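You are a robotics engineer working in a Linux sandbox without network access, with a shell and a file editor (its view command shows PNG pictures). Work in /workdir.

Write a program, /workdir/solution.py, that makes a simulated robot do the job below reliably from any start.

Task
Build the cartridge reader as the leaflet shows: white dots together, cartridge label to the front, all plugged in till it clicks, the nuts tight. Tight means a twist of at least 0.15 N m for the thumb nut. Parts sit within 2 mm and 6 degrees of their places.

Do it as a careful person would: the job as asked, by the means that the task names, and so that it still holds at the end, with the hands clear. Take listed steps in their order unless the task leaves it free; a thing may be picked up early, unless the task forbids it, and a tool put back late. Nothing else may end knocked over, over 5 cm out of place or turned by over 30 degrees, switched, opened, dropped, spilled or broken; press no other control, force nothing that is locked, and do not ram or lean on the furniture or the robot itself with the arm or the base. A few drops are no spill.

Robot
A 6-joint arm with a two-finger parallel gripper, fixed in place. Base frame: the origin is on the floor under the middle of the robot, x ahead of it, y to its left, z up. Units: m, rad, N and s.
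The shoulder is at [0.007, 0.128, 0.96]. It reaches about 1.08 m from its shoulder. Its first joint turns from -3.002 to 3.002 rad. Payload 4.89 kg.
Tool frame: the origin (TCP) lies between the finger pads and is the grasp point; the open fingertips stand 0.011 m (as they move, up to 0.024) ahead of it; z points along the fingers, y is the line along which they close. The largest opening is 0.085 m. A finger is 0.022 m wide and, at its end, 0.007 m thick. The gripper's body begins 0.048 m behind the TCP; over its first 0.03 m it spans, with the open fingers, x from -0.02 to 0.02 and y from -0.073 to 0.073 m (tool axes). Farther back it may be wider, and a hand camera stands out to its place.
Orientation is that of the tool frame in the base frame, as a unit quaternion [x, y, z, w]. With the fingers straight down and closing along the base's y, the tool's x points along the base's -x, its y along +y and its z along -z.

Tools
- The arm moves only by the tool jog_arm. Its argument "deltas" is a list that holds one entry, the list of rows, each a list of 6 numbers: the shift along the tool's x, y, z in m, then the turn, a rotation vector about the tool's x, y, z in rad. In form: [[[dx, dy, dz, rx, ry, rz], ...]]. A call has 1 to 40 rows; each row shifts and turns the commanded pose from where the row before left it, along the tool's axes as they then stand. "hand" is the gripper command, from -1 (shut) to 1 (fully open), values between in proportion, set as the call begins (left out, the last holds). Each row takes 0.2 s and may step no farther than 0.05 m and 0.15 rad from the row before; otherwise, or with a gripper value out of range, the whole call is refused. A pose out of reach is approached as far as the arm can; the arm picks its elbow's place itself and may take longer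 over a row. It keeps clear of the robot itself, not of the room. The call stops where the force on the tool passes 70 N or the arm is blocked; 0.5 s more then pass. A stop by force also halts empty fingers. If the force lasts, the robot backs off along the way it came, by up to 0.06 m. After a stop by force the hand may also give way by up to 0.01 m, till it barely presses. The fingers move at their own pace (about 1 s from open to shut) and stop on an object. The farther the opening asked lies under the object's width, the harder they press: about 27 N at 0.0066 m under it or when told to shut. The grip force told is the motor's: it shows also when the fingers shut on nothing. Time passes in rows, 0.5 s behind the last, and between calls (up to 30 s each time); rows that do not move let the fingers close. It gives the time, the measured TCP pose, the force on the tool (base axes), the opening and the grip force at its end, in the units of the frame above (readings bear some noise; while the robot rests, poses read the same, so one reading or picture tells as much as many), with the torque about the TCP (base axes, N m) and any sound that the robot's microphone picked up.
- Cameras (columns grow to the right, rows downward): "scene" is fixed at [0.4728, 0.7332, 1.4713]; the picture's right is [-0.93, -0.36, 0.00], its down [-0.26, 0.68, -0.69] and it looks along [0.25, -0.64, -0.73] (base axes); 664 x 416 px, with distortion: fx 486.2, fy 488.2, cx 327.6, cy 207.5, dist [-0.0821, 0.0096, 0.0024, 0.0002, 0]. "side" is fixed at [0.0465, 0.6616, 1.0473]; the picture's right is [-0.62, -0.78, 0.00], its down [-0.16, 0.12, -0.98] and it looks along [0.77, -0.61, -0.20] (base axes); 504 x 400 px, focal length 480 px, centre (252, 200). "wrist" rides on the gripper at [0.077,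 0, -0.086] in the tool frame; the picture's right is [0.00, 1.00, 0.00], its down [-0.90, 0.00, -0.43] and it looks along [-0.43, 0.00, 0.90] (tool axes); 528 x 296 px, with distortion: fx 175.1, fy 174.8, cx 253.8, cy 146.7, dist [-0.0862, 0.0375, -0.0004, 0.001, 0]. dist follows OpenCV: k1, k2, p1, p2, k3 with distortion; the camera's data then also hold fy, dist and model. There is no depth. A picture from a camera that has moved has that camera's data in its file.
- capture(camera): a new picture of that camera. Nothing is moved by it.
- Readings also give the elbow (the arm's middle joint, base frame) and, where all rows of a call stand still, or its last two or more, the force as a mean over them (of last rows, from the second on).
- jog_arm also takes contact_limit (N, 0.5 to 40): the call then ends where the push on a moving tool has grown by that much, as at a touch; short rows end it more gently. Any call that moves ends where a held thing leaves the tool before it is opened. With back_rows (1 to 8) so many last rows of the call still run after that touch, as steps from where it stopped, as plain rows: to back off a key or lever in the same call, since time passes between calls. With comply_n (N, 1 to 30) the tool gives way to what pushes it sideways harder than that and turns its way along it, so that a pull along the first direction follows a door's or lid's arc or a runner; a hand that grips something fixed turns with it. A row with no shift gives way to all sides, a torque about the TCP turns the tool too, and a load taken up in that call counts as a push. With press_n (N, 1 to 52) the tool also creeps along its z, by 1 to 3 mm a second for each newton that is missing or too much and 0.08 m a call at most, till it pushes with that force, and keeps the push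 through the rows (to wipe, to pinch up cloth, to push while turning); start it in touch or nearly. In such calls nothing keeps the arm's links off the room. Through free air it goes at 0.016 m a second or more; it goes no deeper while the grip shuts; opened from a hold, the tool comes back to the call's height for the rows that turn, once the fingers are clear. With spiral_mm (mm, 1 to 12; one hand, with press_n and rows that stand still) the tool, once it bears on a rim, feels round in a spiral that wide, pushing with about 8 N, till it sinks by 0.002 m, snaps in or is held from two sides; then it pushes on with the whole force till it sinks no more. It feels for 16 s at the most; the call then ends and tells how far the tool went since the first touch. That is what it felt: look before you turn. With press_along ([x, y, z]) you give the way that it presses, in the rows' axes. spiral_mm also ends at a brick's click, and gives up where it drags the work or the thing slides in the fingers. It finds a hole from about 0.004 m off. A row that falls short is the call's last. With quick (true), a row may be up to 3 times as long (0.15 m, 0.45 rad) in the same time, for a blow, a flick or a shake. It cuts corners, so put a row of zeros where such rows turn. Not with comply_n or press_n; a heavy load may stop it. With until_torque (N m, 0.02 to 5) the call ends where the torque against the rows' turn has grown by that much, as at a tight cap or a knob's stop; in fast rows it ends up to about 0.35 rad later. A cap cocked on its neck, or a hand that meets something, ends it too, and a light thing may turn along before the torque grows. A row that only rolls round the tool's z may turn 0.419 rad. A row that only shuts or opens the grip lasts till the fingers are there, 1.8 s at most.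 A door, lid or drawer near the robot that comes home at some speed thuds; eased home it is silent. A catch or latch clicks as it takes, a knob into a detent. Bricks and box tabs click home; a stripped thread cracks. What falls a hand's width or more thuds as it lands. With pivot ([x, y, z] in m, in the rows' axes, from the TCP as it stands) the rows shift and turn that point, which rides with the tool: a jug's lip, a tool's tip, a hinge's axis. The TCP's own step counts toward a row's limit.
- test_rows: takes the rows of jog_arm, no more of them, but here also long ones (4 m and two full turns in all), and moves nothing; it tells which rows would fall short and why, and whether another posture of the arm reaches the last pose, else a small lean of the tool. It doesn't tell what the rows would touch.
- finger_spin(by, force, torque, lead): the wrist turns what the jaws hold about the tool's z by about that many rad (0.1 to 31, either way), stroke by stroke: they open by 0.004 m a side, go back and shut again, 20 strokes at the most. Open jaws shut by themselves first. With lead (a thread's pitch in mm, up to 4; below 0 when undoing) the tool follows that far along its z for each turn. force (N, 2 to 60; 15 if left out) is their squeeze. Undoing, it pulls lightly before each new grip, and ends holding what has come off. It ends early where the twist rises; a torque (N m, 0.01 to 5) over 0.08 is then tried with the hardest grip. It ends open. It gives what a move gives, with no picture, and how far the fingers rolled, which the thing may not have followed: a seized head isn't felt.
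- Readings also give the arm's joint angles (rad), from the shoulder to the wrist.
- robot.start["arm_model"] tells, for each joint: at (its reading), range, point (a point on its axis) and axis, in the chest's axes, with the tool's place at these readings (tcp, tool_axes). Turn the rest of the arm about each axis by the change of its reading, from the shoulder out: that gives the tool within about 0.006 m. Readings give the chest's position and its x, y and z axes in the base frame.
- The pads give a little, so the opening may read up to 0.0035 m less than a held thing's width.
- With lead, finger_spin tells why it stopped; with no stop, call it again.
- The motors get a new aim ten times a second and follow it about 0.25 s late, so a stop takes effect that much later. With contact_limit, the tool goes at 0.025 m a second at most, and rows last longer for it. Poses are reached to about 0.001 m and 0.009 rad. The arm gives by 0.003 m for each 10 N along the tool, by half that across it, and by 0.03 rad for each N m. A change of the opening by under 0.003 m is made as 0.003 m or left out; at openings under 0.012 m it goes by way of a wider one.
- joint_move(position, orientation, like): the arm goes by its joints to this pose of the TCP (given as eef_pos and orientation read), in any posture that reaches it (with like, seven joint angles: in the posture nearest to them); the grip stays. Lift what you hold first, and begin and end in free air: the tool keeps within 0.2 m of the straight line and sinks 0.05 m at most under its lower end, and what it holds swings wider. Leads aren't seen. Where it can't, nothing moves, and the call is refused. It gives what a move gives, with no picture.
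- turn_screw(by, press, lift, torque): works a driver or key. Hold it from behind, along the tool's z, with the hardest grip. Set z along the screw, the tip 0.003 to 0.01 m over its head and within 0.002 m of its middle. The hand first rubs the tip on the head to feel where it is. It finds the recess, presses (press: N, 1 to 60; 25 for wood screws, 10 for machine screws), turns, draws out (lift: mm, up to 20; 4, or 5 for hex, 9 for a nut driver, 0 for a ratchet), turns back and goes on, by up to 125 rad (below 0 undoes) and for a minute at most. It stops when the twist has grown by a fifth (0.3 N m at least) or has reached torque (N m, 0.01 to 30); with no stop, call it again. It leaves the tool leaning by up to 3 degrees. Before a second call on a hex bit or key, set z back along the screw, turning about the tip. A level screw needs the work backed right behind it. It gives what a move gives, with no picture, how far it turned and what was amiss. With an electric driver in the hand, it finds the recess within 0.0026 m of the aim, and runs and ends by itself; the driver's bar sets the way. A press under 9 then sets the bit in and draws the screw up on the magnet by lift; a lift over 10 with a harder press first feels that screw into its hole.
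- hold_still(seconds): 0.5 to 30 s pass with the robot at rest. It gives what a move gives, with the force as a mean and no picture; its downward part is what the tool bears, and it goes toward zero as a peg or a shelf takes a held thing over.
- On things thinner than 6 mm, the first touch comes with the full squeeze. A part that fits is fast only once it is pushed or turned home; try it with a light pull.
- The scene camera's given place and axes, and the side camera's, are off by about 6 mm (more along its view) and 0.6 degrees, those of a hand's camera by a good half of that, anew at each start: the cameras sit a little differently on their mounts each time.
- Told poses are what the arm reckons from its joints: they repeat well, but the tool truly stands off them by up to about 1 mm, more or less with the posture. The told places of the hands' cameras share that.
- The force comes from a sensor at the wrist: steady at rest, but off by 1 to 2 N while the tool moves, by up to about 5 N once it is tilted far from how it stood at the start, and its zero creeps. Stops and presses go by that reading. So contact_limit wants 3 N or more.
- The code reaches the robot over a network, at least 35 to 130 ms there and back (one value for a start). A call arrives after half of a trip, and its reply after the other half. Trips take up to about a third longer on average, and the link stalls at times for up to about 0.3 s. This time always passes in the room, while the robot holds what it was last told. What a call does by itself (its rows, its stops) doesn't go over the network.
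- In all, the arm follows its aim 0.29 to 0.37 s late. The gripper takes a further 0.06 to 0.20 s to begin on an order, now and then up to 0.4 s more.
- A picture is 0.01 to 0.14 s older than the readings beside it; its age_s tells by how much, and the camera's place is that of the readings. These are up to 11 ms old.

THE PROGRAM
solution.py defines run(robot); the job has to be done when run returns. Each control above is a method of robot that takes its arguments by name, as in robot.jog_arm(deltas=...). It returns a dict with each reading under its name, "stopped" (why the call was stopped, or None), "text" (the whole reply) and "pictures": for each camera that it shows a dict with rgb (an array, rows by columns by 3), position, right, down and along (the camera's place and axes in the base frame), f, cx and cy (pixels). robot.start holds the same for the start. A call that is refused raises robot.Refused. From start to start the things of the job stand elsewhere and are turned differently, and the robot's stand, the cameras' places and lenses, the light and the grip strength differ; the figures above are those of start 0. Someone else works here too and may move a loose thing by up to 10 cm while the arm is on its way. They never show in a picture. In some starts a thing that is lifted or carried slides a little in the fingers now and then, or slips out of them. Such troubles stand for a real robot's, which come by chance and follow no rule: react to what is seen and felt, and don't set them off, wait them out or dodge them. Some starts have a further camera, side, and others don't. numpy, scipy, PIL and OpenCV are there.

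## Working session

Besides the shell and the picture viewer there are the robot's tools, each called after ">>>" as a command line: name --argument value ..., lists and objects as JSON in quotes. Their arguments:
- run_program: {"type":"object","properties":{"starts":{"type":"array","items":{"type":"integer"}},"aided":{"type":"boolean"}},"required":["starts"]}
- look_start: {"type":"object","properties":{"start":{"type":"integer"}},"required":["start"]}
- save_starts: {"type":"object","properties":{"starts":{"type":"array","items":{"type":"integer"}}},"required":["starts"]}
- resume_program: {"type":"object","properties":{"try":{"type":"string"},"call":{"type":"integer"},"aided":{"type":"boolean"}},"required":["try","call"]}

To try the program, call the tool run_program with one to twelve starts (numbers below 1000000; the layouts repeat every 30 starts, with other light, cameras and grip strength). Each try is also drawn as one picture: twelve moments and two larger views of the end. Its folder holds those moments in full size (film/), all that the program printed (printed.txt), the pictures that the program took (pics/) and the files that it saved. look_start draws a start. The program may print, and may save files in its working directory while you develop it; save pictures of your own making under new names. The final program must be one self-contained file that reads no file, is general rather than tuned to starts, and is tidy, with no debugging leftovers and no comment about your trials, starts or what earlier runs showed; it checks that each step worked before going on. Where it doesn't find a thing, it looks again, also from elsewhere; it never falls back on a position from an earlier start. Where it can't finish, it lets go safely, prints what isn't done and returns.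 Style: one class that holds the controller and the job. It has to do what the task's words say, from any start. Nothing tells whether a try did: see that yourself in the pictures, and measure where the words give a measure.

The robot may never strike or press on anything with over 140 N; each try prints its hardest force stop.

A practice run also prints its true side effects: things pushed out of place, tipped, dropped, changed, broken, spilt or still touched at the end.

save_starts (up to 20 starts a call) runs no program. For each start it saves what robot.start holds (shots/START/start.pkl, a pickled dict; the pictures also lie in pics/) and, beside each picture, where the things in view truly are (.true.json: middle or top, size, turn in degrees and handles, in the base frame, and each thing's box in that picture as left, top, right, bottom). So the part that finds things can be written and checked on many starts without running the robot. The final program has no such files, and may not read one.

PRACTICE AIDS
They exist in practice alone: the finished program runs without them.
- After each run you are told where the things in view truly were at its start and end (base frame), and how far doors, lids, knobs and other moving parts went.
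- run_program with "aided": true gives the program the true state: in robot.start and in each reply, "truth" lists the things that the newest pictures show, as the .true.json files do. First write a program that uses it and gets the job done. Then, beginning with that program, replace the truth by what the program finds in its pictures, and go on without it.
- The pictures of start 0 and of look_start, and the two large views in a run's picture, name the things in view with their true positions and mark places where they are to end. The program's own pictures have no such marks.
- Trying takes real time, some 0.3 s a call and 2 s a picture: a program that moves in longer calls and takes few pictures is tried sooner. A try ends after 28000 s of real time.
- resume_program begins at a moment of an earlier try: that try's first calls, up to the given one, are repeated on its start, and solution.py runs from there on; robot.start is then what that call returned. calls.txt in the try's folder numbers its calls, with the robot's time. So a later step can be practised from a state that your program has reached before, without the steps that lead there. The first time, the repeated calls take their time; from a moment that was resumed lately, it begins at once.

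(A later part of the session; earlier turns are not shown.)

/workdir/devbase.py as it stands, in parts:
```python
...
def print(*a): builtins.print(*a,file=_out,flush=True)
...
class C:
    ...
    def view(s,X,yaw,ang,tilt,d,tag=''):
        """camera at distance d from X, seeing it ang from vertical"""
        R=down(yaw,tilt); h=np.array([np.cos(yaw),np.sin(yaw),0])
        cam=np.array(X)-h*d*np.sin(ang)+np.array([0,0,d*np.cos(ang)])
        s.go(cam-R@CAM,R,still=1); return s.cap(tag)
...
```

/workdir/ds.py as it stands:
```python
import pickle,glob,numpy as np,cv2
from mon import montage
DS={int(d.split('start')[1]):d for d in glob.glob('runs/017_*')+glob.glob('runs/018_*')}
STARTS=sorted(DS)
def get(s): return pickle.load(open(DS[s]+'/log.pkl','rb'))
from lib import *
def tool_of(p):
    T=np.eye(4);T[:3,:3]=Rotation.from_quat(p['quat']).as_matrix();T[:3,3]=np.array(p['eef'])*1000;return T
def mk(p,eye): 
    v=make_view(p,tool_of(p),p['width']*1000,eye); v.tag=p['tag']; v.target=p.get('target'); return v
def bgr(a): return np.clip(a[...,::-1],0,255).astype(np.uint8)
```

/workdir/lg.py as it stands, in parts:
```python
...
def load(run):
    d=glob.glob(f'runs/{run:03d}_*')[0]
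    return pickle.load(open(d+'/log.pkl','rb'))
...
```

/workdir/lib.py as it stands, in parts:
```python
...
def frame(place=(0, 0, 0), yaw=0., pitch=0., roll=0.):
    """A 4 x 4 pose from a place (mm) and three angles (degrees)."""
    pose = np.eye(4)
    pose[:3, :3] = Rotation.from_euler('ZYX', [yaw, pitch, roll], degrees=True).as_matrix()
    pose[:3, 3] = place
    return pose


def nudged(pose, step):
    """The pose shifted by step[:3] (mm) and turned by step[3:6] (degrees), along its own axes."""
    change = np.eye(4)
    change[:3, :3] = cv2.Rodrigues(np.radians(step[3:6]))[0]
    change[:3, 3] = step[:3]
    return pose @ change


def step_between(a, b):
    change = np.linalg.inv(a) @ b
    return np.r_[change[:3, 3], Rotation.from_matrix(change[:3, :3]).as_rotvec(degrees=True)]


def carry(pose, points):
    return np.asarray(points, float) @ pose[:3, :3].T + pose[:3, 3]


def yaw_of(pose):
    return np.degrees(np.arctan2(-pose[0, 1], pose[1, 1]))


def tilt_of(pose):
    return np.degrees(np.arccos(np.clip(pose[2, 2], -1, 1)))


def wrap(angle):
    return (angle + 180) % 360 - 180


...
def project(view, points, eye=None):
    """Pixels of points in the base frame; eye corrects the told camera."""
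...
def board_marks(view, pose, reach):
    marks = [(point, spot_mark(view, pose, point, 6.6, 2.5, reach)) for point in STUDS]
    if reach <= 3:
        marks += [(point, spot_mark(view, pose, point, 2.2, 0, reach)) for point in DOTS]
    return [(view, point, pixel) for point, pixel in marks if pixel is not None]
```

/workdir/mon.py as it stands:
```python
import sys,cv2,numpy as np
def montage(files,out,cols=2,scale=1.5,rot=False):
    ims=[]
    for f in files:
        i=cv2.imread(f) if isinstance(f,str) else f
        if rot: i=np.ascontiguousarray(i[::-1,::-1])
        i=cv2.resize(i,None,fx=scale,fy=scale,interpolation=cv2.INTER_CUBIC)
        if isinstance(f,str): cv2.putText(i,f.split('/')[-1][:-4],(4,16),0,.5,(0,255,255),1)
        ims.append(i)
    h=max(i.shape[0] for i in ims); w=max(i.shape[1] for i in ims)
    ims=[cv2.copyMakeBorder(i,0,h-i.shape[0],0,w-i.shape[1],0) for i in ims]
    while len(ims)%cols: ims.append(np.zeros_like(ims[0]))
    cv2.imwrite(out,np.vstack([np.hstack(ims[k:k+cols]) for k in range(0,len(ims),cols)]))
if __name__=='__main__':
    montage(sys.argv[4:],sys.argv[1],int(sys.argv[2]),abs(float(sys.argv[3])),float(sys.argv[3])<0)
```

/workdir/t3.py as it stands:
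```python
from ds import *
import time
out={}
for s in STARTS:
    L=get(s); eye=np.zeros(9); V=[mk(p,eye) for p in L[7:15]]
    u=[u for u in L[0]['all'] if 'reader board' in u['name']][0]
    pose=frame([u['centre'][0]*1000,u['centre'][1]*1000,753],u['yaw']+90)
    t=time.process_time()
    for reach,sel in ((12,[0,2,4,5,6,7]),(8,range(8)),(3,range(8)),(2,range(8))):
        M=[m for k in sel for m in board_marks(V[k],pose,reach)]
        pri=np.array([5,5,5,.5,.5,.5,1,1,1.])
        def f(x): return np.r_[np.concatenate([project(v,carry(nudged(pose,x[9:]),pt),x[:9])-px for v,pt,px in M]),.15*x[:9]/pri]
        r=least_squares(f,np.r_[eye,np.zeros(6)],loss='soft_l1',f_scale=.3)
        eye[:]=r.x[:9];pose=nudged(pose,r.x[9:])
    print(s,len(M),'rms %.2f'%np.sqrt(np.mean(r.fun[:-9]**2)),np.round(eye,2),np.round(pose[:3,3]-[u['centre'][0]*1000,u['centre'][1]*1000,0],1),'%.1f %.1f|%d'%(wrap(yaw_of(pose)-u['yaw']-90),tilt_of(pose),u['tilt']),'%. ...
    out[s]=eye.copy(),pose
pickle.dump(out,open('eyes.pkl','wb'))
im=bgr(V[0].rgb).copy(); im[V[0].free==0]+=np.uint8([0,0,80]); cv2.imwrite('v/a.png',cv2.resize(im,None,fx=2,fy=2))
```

```bash
cd /workdir
cat >> lib.py <<'E'


def box(x, y, at=(0, 0), corner=0):
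    """The outline of a rectangle, x by y, with rounded corners if asked."""
    angles = np.radians([[a + b for b in ((0, 45, 90) if corner else (45,))] for a in (0, 90, 180, 270)])
    signs = np.array([[1, 1], [-1, 1], [-1, -1], [1, -1]])[:, None]
    arcs = corner * np.stack([np.cos(angles), np.sin(angles)], -1)
    return (signs * [x / 2 - corner, y / 2 - corner] + arcs).reshape(-1, 2) + at


def disc(diameter, at=(0, 0)):
    angles = np.linspace(0, 2 * np.pi, 16 if diameter > 6 else 10, endpoint=False)
    return np.c_[np.cos(angles), np.sin(angles)] * diameter / 2 * (1 + 3.3 / len(angles) ** 2) + at


def corners(solid):
    outline, low, high = solid[:3]
    return np.r_[np.c_[outline, np.full(len(outline), low)], np.c_[outline, np.full(len(outline), high)]]


def coverage(grid, polygons):
    """How much of each pixel lies inside all of the convex polygons."""
    lines = []
    for polygon in polygons:
        hull = cv2.convexHull(polygon.astype(np.float32))[:, 0]
        edge = np.roll(hull, -1, 0) - hull
        normal = edge[:, ::-1] * np.float32([-1, 1]) / (np.hypot(*edge.T)[:, None] + 1e-9)
        lines.append(np.c_[normal, -(normal * hull).sum(1)])
    return np.clip((np.concatenate(lines) @ grid).min(0) + .5, 0, 1)


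def faces(grid, solids, to_pixels, height):
    """Each pixel's share of the background and of each solid's side and end, seen from that height."""
    shares = np.zeros((1 + 2 * len(solids), grid.shape[1]), np.float32)
    shares[0] = 1
    for k, solid in enumerate(solids):
        low, high = solid[1:3]
        bottom, top = np.split(to_pixels(corners(solid)), 2)
        end = [top] if height > max(low, high) else [bottom] if height < min(low, high) else []
        if high > low:
            layers = [[np.r_[bottom, top]], end]
        elif high < low:
            layers = [end, end and [bottom, top]]
        else:
            layers = [[], [top] if height > high else []]
        for index, polygons in enumerate(layers, 1 + 2 * k):
            if polygons:
                cover = coverage(grid, polygons)
                shares[:index] *= 1 - cover
                shares[index] = cover
    return shares


def smooth(images, sigma):
    return np.array([cv2.GaussianBlur(image, (0, 0), sigma) for image in images])


def patch_of(view, solids, pose):
    """The part of a view around a model, with each pixel's place in an ideal camera."""
    pixels = project(view, carry(pose, np.concatenate([corners(solid) for solid in solids])))
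    left, top = np.maximum(pixels.min(0) - 8, 0).astype(int)
    right, bottom = np.minimum(pixels.max(0) + 9, view.free.shape[::-1]).astype(int)
    if min(right - left, bottom - top) < 12:
        return None
    focal, centre = view.focal * (1 + view.eye[8] / 100), view.centre + view.eye[6:8]
    lens = np.array([[focal[0], 0, centre[0]], [0, focal[1], centre[1]], [0, 0, 1]])
    raw = np.mgrid[top:bottom, left:right][::-1].reshape(2, -1).T.astype(np.float32)
    ideal = cv2.undistortPoints(raw[:, None], lens, view.dist)[:, 0] * focal[0]
    return SimpleNamespace(
        rgb=view.rgb[top:bottom, left:right].transpose(2, 0, 1).copy(), free=view.free[top:bottom, left:right],
        grid=np.float32([*ideal.T, np.ones(len(ideal))]), focal=focal[0], camera=nudged(view.told, view.eye))


def render(patch, solids, pose):
    local = np.linalg.inv(patch.camera) @ pose

    def to_pixels(points):
        points = carry(local, points)
        return points[:, :2] / points[:, 2:] * patch.focal

    height = np.linalg.inv(local)[2, 3]
    return faces(patch.grid, solids, to_pixels, height).reshape(-1, *patch.free.shape)


def paint(patch, image, shares):
    """The colours, slowly varying over each face, that explain the image best."""
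    flat, free = shares.reshape(len(shares), -1), patch.free.ravel()
    pixels = image.reshape(3, -1).T
    colours = np.linalg.solve((flat * free) @ flat.T + .1 * np.eye(len(flat)),
                              (flat * free) @ pixels + .1 * pixels.mean(0)).astype(np.float32)
    rest = image - (colours.T @ flat).reshape(image.shape)
    fields = np.broadcast_to(colours[:, :, None, None], (len(flat), *image.shape)).copy()
    for field, share in zip(fields, shares):
        pure = np.float32(share > .93) * patch.free
        if pure.sum() > 30:
            local = smooth([*(rest * pure), pure], 2.5)
            field += local[:3] / (local[3] + .01)
    return fields, colours


def fit(views, solids, start, slack, rounds=(1.5, 1.5, 1, 1, .5, .5, 0, 0, 0)):
    """The pose near start in which the model explains the views best.

    slack tells how far each of the pose's six figures is expected to be off.
    """
    slack = np.array(slack, float)
    size = max(np.abs(solid[0]).max() for solid in solids)
    probes = np.diag([.2] * 3 + [10 / size] * 3)[slack > 0]
    patches = [patch for patch in (patch_of(view, solids, start) for view in views) if patch]
    pose, misfit = start, []
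    for blur in rounds:
        stiffness = np.diag(slack[slack > 0] ** -2.)
        pull = -stiffness @ step_between(start, pose)[slack > 0]
        misfit = []
        for patch in patches:
            sigma = np.hypot(.7, blur)
            image = smooth(patch.rgb, blur) if blur else patch.rgb
            sharp = render(patch, solids, pose)
            shares = smooth(sharp, sigma)
            fields, colours = paint(patch, image, shares)
            rest = image - np.einsum('kij,kcij->cij', shares, fields)
            slopes = np.array([
                smooth(np.einsum('kij,kcij->cij', render(patch, solids, nudged(pose, probe)) - sharp, fields), sigma)
                / probe.sum() for probe in probes]).reshape(len(probes), -1)
            squares = (rest ** 2).sum(0)
            weights = np.tile((patch.free / (squares + 30 ** 2)).ravel(), 3) / sigma ** 2
            stiffness += (slopes * weights) @ slopes.T
            pull += (slopes * weights) @ rest.ravel()
            inside = (1 - shares[0]) * patch.free
            misfit.append((inside * np.log1p(squares / 30 ** 2)).sum() / (inside.sum() + 1e-6))
            patch.drawn, patch.colours = image - rest, colours
        step = np.zeros(6)
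        step[slack > 0] = 1.4 * np.linalg.solve(stiffness, pull)
        pose = nudged(pose, step)
    return SimpleNamespace(pose=pose, misfit=np.array(misfit), patches=patches)
E
cat > models.py <<'E'
from lib import *
def mk_models(**o):
    g=lambda k,d:o.get(k,d)
    return dict(
 spacer=[(disc(g('sd',13)),0,g('sh',10)),(disc(g('sb',5.5)),g('sh',10),0)],
 chip=[(box(g('cw',15.6),g('cl',36)),g('cz0',4),g('cz1',8)),(box(g('ctw',4),g('ctl',20),(0,g('cty',-2))),g('cz1',8),g('cz1',8)),(disc(g('cd',4.4),(0,g('cdy',14))),g('cz1',8),g('cz1',8))],
 controller=[(box(g('kpw',17),g('kpl',38)),g('kz',4.5),g('kz0',8)),(box(g('kw',18),g('kl',45),(0,g('ky',.5))),g('kz0',8),g('kz1',9.6)),(disc(g('kd',4.4),(0,g('kdy',18))),g('kz1',9.6),g('kz1',9.6)),(box(g('km',7),g('km',7),(0,g('kmy',2))),g('kz1',9.6),g('kmz',10.6)),(box(g('kuw',8),g('kul',8),(0,g('kuy',-19))),g('kz1',9.6),g('kuz',13))],
 display=[(box(g('dpw',24),g('dpl',30)),g('dz',4.5),g('dz0',8)),(box(g('dw',27),g('dl',42)),g('dz0',8),g('dz1',9.6)),(disc(g('dd',4.4),(0,g('ddy',17.5))),g('dz1',9.6),g('dz1',9.6)),(box(g('dsw',21),g('dsl',32),(0,g('dsy',-2))),g('dz1',9.6),g('dsz',12))],
 nut=[(disc(g('nd',20)),g('nz0',0),g('nz1',9)),(disc(g('nhd',10)),g('nz1',9),g('nz2',12)),(disc(g('nb',5)),g('nz2',12),0)],
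 knob=[(disc(g('bd',20)),0,g('bh',15))],
 cartridge=[(box(g('gw',9),g('gl',52)),g('gz0',6),g('gh',58)),(box(g('gmw',3),g('gml',16),(g('gmx',-2),0)),g('gh',58),g('gh',58))],
 cover=[(box(g('vw',18),g('vl',62),(40,0)),g('vz0',24),g('vz1',34)),(box(g('viw',10),g('vil',54),(40,0)),g('vz1',34),g('vz0',24))],
 base=[(box(g('aw',126),g('al',172),corner=g('ac',8)),0,g('ah',10)),(box(g('asw',6),g('asl',70),(g('asx',-59),0)),g('ah',10),g('ah',10))])
KIND={'spacer':'spacer','memory chip':'chip','controller module':'controller','display module':'display','thumb nut':'nut','menu knob':'knob','game cartridge':'cartridge','clear cover':'cover'}
E
cat > cases.py <<'E'
from ds import *
from models import *
EY=pickle.load(open('eyes.pkl','rb'))
def cases(starts=STARTS):
    out=[]
    for s in starts:
        L=get(s); V=[mk(p,EY[s][0]) for p in L]
        b=L[0]['base']*1000
        out.append(SimpleNamespace(s=s,kind='base',views=V[15:18],pose=frame([b[0],b[1],744]),u=dict(centre=[b[0]/1000,b[1]/1000,.749],size=[0,0,.01],tilt=0,yaw=-90)))
        for i in range(18,len(V),3):
            u=V[i].target; k=KIND[u['name']]
            tr=[t for t in L[i+2]['truth'] if t['name']==u['name']]; u=min(tr,key=lambda t:np.linalg.norm(np.subtract(t['centre'],u['centre'])))
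            c=np.array(u['centre'])*1000
            out.append(SimpleNamespace(s=s,kind=k,views=V[i:i+3],u=u,pose=frame(c-[0,0,u['size'][2]*500],u['yaw']+90)))
    return out
def show(r,size=150):
    o=[]
    for p in r.patches:
        for im in (p.rgb,p.drawn):
            a=bgr(im.transpose(1,2,0)).copy(); a[p.free==0]//=2; k=size/max(a.shape[:2]); a=cv2.resize(a,None,fx=k,fy=k,interpolation=cv2.INTER_CUBIC)[::-1,::-1]
            o.append(cv2.copyMakeBorder(a,0,size-a.shape[0],0,size-a.shape[1],0))
    return o
def err(c,pose):
    m=carry(pose,[0,0,c.u['size'][2]*500])
    return np.r_[m-np.array(c.u['centre'])*1000,wrap(yaw_of(pose)-c.u['yaw']-90),tilt_of(pose)-c.u['tilt']]
E
cat > t4.py <<'E'
from cases import *
import time
M=mk_models(); ims=[]
for c in cases([1,14]):
    t=time.process_time()
    r=fit(c.views,M[c.kind],c.pose,[3,3,3,15,15,0 if c.kind in('spacer','nut','knob') else 5])
    print(c.s,c.kind,np.round(err(c,r.pose),1),c.u['tilt'],np.round(r.misfit,2),'%.2fs'%(time.process_time()-t)); ims+=show(r)
montage(ims,'v/a.png',12,1)
E
export OPENBLAS_NUM_THREADS=1; python3 t4.py
```

```text
1 base [ 0.5  0.9  0.2 -0.1  0.7] 0 [0.03 0.03 0.02] 0.30s
1 display [0.  0.8 0.1 0.5 4. ] 0 [0.25 0.26 0.17] 0.12s
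1 controller [ 0.   0.4 -0.1  0.3 -0.7] 9 [0.24 0.43 0.3 ] 0.14s
1 chip [ 0.3  1.  -0.1 -0.3  4.8] 0 [0.43 0.42 0.44] 0.08s
1 spacer [  0.2   1.3  -0.2   0.5 -19.9] 32 [0.8  0.83 1.01] 0.06s
1 spacer [  0.    1.1  -0.2  -0.  -17. ] 20 [0.45 1.29 0.89] 0.06s
1 nut [ 0.7  1.1  3.  -0.3  7.1] 0 [0.26 0.47 0.64] 0.09s
1 cover [ 1.2  0.4 -1.1 -0.4 -0.2] 2 [0.09 0.29 0.17] 0.08s
1 cartridge [ 0.2  1.  -0.1 -0.2  1.1] 0 [0.19 0.51 0.27] 0.07s
1 knob [0.6 0.9 0.3 0.  3.1] 0 [0.05 0.16 0.08] 0.04s
14 base [ 0.4  1.4 -0.2  0.1  0.7] 0 [0.04 0.04 0.04] 0.28s
14 display [ 0.   0.8 -0.4  1.1 -2. ] 10 [0.34 0.34 0.21] 0.11s
14 controller [-0.1  1.5 -0.2  0.4  0.4] 15 [0.2  0.46 0.2 ] 0.13s
14 chip [-0.   1.4  0.8 -0.2  3.1] 0 [0.43 0.41 0.48] 0.08s
14 spacer [0.4 1.2 0.6 0.1 1.4] 0 [0.2  1.24 0.98] 0.07s
14 spacer [0.4 1.3 0.6 0.1 2.4] 0 [0.17 1.19 0.86] 0.06s
14 nut [0.7 1.5 2.2 0.1 6.9] 0 [0.34 0.55 0.68] 0.08s
14 cover [ 1.4  1.  -2.5  0.8  3.6] 0 [0.16 0.47 0.14] 0.08s
14 cartridge [ 0.1  1.8 -0.7  0.1  1.3] 0 [0.23 0.54 0.27] 0.07s
14 knob [ 0.6  1.3 -0.2 -0.   3. ] 0 [0.09 0.18 0.14] 0.04s
```

View /workdir/v/a.png

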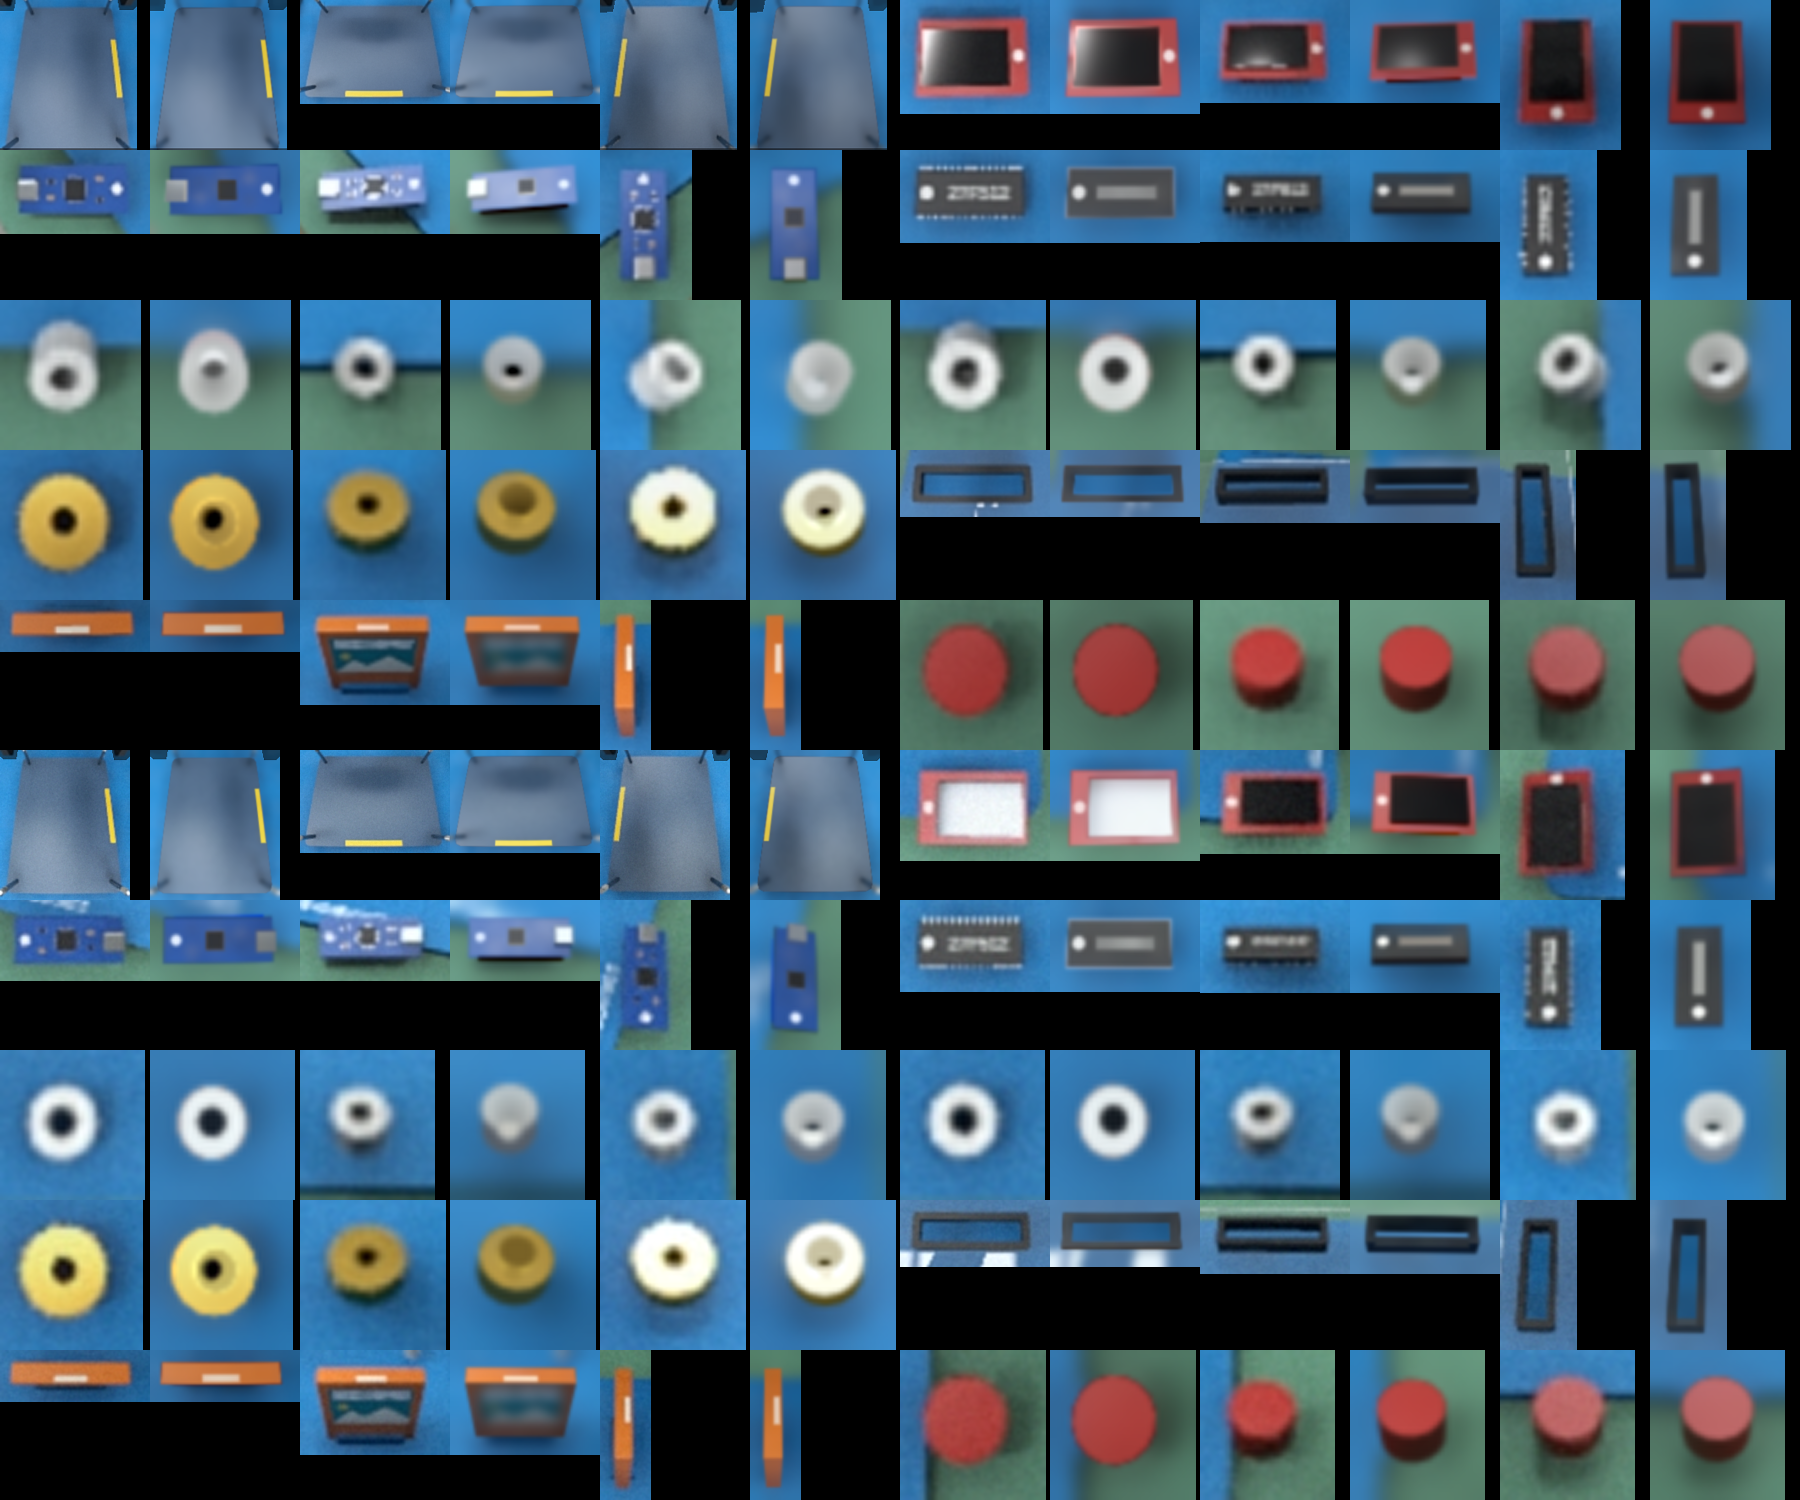

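```bash
cd /workdir && ls && cat lib.py
```

```text
P0.npy
ba0.py
cam.py
cases.py
d0.npy
devbase.py
ds.py
e.py
eyes.pkl
geo.py
lay.py
lg.py
lib.py
models.py
mon.py
pics
runs
sheet.py
shots
solution.py
start0
t1.py
t2.py
t3.py
t4.py
tr.py
v
from types import SimpleNamespace

import cv2
import numpy as np
from scipy.optimize import least_squares
from scipy.spatial.transform import Rotation

cv2.setNumThreads(1)
UP = np.array([0., 0., 1.])
STUDS = np.array([[52., 75, 0], [-52, 75, 0], [52, -75, 0], [-52, -75, 0]])
DOTS = np.array([[8., 66, 0], [-28, 66, 0], [8, 16, 0], [-30, 11, 0]])


def frame(place=(0, 0, 0), yaw=0., pitch=0., roll=0.):
    """A 4 x 4 pose from a place (mm) and three angles (degrees)."""
    pose = np.eye(4)
    pose[:3, :3] = Rotation.from_euler('ZYX', [yaw, pitch, roll], degrees=True).as_matrix()
    pose[:3, 3] = place
    return pose


def nudged(pose, step):
    """The pose shifted by step[:3] (mm) and turned by step[3:6] (degrees), along its own axes."""
    change = np.eye(4)
    change[:3, :3] = cv2.Rodrigues(np.radians(step[3:6]))[0]
    change[:3, 3] = step[:3]
    return pose @ change


def step_between(a, b):
    change = np.linalg.inv(a) @ b
    return np.r_[change[:3, 3], Rotation.from_matrix(change[:3, :3]).as_rotvec(degrees=True)]


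def carry(pose, points):
    return np.asarray(points, float) @ pose[:3, :3].T + pose[:3, 3]


def yaw_of(pose):
    return np.degrees(np.arctan2(-pose[0, 1], pose[1, 1]))


def tilt_of(pose):
    return np.degrees(np.arccos(np.clip(pose[2, 2], -1, 1)))


def wrap(angle):
    return (angle + 180) % 360 - 180


def tip_ahead(opening):
    """How far the fingertips stand ahead of the TCP."""
    return np.interp(opening, [15, 25, 35, 45, 60, 85], [24, 23.5, 22.7, 21.4, 18.4, 11.5])


def project(view, points, eye=None):
    """Pixels of points in the base frame; eye corrects the told camera."""
    eye = view.eye if eye is None else eye
    camera = nudged(view.told, eye)
    local = (np.asarray(points, float) - camera[:3, 3]) @ camera[:3, :3]
    x, y = np.moveaxis(np.clip(local[..., :2] / np.maximum(local[..., 2:], 1), -2, 2), -1, 0)
    k1, k2, p1, p2, k3 = view.dist
    r2 = x * x + y * y
    radial = 1 + r2 * (k1 + r2 * (k2 + r2 * k3))
    bent = np.stack([x * radial + 2 * p1 * x * y + p2 * (r2 + 2 * x * x),
                     y * radial + 2 * p2 * x * y + p1 * (r2 + 2 * y * y)], -1)
    return bent * view.focal * (1 + eye[8] / 100) + view.centre + eye[6:8]


def make_view(picture, tool, opening, eye):
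    told = np.eye(4)
    u, _, vt = np.linalg.svd(np.array([picture['right'], picture['down'], picture['along']]).T)
    told[:3, :3], told[:3, 3] = u @ vt, np.array(picture['position']) * 1000
    view = SimpleNamespace(
        rgb=np.asarray(picture['rgb'], np.float32), told=told, tool=tool, opening=opening, eye=eye,
        focal=np.array([picture['f'], picture.get('fy', picture['f'])]),
        centre=np.array([picture['cx'], picture['cy']]), dist=picture.get('dist', np.zeros(5)))
    view.free = unhidden(view)
    return view


def unhidden(view):
    """The mask of the pixels that the gripper doesn't cover."""
    half, tip = view.opening / 2, tip_ahead(view.opening)
    pad = [(x, half + y, tip - z) for x in (-11, 11) for y, z in ((0, 0), (8, 0), (0, 38), (14, 38))]
    link = [(x, y, z) for x in (-18, 18) for y, z in ((half, tip - 38), (half + 28, tip - 40), (80, -55), (80, -70), (8, -55))]
    body = [(x, y, z) for x, z in ((20, -46), (-20, -46), (40, -70)) for y in (-75, 75)]
    free = np.ones(view.rgb.shape[:2], np.uint8)
    for solid in (pad, link, body):
        for side in (1, -1):
            pixels = project(view, carry(view.tool, np.array(solid) * [1, side, 1]))
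            cv2.fillConvexPoly(free, cv2.convexHull(pixels.round().astype(np.int32)), 0)
    return cv2.erode(free, np.ones((5, 5), np.uint8), borderValue=0)


def plan(view, pose, half, step):
    """The view laid onto the xy plane of pose, and where that is seen; rows go with x, columns with y."""
    n = np.round(np.broadcast_to(half, 2) / step).astype(int)
    x, y = np.mgrid[-n[0]:n[0] + 1, -n[1]:n[1] + 1] * step
    pixels = project(view, carry(pose, np.stack([x, y, 0 * x], -1))).astype(np.float32)
    return (cv2.remap(view.rgb, pixels, None, cv2.INTER_CUBIC),
            cv2.remap(view.free, pixels, None, cv2.INTER_NEAREST) > 0)


def spot_mark(view, pose, point, outer, inner, reach):
    """The pixel of a bright ring or dot that lies within reach of a point of the board, or None."""
    step, margin = .4, outer + 2
    around = pose @ frame(point)
    image, seen = plan(view, around, margin + reach, step)
    n = round(margin / step)
    radius = np.hypot(*np.mgrid[-n:n + 1, -n:n + 1]) * step
    shape = cv2.GaussianBlur(((radius < outer) & (radius >= inner)).astype(np.float32), (0, 0), 1.8)
    match = cv2.matchTemplate(image @ np.float32([1, 1, -.5]), shape, cv2.TM_CCOEFF_NORMED)
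    i, j = np.unravel_index(match.argmax(), match.shape)
    if match[i, j] < .75 or not 0 < min(i, j) <= max(i, j) < len(match) - 1:
        return None
    if seen[i:i + 2 * n, j:j + 2 * n].mean() < .95:
        return None
    peak = [k + (a - c) / (a + c - 2 * b) / 2 - len(match) // 2
            for k, (a, b, c) in ((i, match[i - 1:i + 2, j]), (j, match[i, j - 1:j + 2]))]
    return project(view, carry(around, [peak[0] * step, peak[1] * step, 0]))


def board_marks(view, pose, reach):
    marks = [(point, spot_mark(view, pose, point, 6.6, 2.5, reach)) for point in STUDS]
    if reach <= 3:
        marks += [(point, spot_mark(view, pose, point, 2.2, 0, reach)) for point in DOTS]
    return [(view, point, pixel) for point, pixel in marks if pixel is not None]


def box(x, y, at=(0, 0), corner=0):
    """The outline of a rectangle, x by y, with rounded corners if asked."""
    angles = np.radians([[a + b for b in ((0, 45, 90) if corner else (45,))] for a in (0, 90, 180, 270)])
    signs = np.array([[1, 1], [-1, 1], [-1, -1], [1, -1]])[:, None]
    arcs = corner * np.stack([np.cos(angles), np.sin(angles)], -1)
    return (signs * [x / 2 - corner, y / 2 - corner] + arcs).reshape(-1, 2) + at


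def disc(diameter, at=(0, 0)):
    angles = np.linspace(0, 2 * np.pi, 16 if diameter > 6 else 10, endpoint=False)
    return np.c_[np.cos(angles), np.sin(angles)] * diameter / 2 * (1 + 3.3 / len(angles) ** 2) + at


def corners(solid):
    outline, low, high = solid[:3]
    return np.r_[np.c_[outline, np.full(len(outline), low)], np.c_[outline, np.full(len(outline), high)]]


def coverage(grid, polygons):
    """How much of each pixel lies inside all of the convex polygons."""
    lines = []
    for polygon in polygons:
        hull = cv2.convexHull(polygon.astype(np.float32))[:, 0]
        edge = np.roll(hull, -1, 0) - hull
        normal = edge[:, ::-1] * np.float32([-1, 1]) / (np.hypot(*edge.T)[:, None] + 1e-9)
        lines.append(np.c_[normal, -(normal * hull).sum(1)])
    return np.clip((np.concatenate(lines) @ grid).min(0) + .5, 0, 1)


def faces(grid, solids, to_pixels, height):
    """Each pixel's share of the background and of each solid's side and end, seen from that height."""
    shares = np.zeros((1 + 2 * len(solids), grid.shape[1]), np.float32)
    shares[0] = 1
    for k, solid in enumerate(solids):
        low, high = solid[1:3]
        bottom, top = np.split(to_pixels(corners(solid)), 2)
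        end = [top] if height > max(low, high) else [bottom] if height < min(low, high) else []
        if high > low:
            layers = [[np.r_[bottom, top]], end]
        elif high < low:
            layers = [end, end and [bottom, top]]
        else:
            layers = [[], [top] if height > high else []]
        for index, polygons in enumerate(layers, 1 + 2 * k):
            if polygons:
                cover = coverage(grid, polygons)
                shares[:index] *= 1 - cover
                shares[index] = cover
    return shares


def smooth(images, sigma):
    return np.array([cv2.GaussianBlur(image, (0, 0), sigma) for image in images])


def patch_of(view, solids, pose):
    """The part of a view around a model, with each pixel's place in an ideal camera."""
    pixels = project(view, carry(pose, np.concatenate([corners(solid) for solid in solids])))
    left, top = np.maximum(pixels.min(0) - 8, 0).astype(int)
    right, bottom = np.minimum(pixels.max(0) + 9, view.free.shape[::-1]).astype(int)
    if min(right - left, bottom - top) < 12:
        return None
    focal, centre = view.focal * (1 + view.eye[8] / 100), view.centre + view.eye[6:8]
    lens = np.array([[focal[0], 0, centre[0]], [0, focal[1], centre[1]], [0, 0, 1]])
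    raw = np.mgrid[top:bottom, left:right][::-1].reshape(2, -1).T.astype(np.float32)
    ideal = cv2.undistortPoints(raw[:, None], lens, view.dist)[:, 0] * focal[0]
    return SimpleNamespace(
        rgb=view.rgb[top:bottom, left:right].transpose(2, 0, 1).copy(), free=view.free[top:bottom, left:right],
        grid=np.float32([*ideal.T, np.ones(len(ideal))]), focal=focal[0], camera=nudged(view.told, view.eye))


def render(patch, solids, pose):
    local = np.linalg.inv(patch.camera) @ pose

    def to_pixels(points):
        points = carry(local, points)
        return points[:, :2] / points[:, 2:] * patch.focal

    height = np.linalg.inv(local)[2, 3]
    return faces(patch.grid, solids, to_pixels, height).reshape(-1, *patch.free.shape)


def paint(patch, image, shares):
    """The colours, slowly varying over each face, that explain the image best."""
    flat, free = shares.reshape(len(shares), -1), patch.free.ravel()
    pixels = image.reshape(3, -1).T
    colours = np.linalg.solve((flat * free) @ flat.T + .1 * np.eye(len(flat)),
                              (flat * free) @ pixels + .1 * pixels.mean(0)).astype(np.float32)
    rest = image - (colours.T @ flat).reshape(image.shape)
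    fields = np.broadcast_to(colours[:, :, None, None], (len(flat), *image.shape)).copy()
    for field, share in zip(fields, shares):
        pure = np.float32(share > .93) * patch.free
        if pure.sum() > 30:
            local = smooth([*(rest * pure), pure], 2.5)
            field += local[:3] / (local[3] + .01)
    return fields, colours


def fit(views, solids, start, slack, rounds=(1.5, 1.5, 1, 1, .5, .5, 0, 0, 0)):
    """The pose near start in which the model explains the views best.

    slack tells how far each of the pose's six figures is expected to be off.
    """
    slack = np.array(slack, float)
    size = max(np.abs(solid[0]).max() for solid in solids)
    probes = np.diag([.2] * 3 + [10 / size] * 3)[slack > 0]
    patches = [patch for patch in (patch_of(view, solids, start) for view in views) if patch]
    pose, misfit = start, []
    for blur in rounds:
        stiffness = np.diag(slack[slack > 0] ** -2.)
        pull = -stiffness @ step_between(start, pose)[slack > 0]
        misfit = []
        for patch in patches:
            sigma = np.hypot(.7, blur)
            image = smooth(patch.rgb, blur) if blur else patch.rgb
            sharp = render(patch, solids, pose)
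            shares = smooth(sharp, sigma)
            fields, colours = paint(patch, image, shares)
            rest = image - np.einsum('kij,kcij->cij', shares, fields)
            slopes = np.array([
                smooth(np.einsum('kij,kcij->cij', render(patch, solids, nudged(pose, probe)) - sharp, fields), sigma)
                / probe.sum() for probe in probes]).reshape(len(probes), -1)
            squares = (rest ** 2).sum(0)
            weights = np.tile((patch.free / (squares + 30 ** 2)).ravel(), 3) / sigma ** 2
            stiffness += (slopes * weights) @ slopes.T
            pull += (slopes * weights) @ rest.ravel()
            inside = (1 - shares[0]) * patch.free
            misfit.append((inside * np.log1p(squares / 30 ** 2)).sum() / (inside.sum() + 1e-6))
            patch.drawn, patch.colours = image - rest, colours
        step = np.zeros(6)
        step[slack > 0] = 1.4 * np.linalg.solve(stiffness, pull)
        pose = nudged(pose, step)
    return SimpleNamespace(pose=pose, misfit=np.array(misfit), patches=patches)
```

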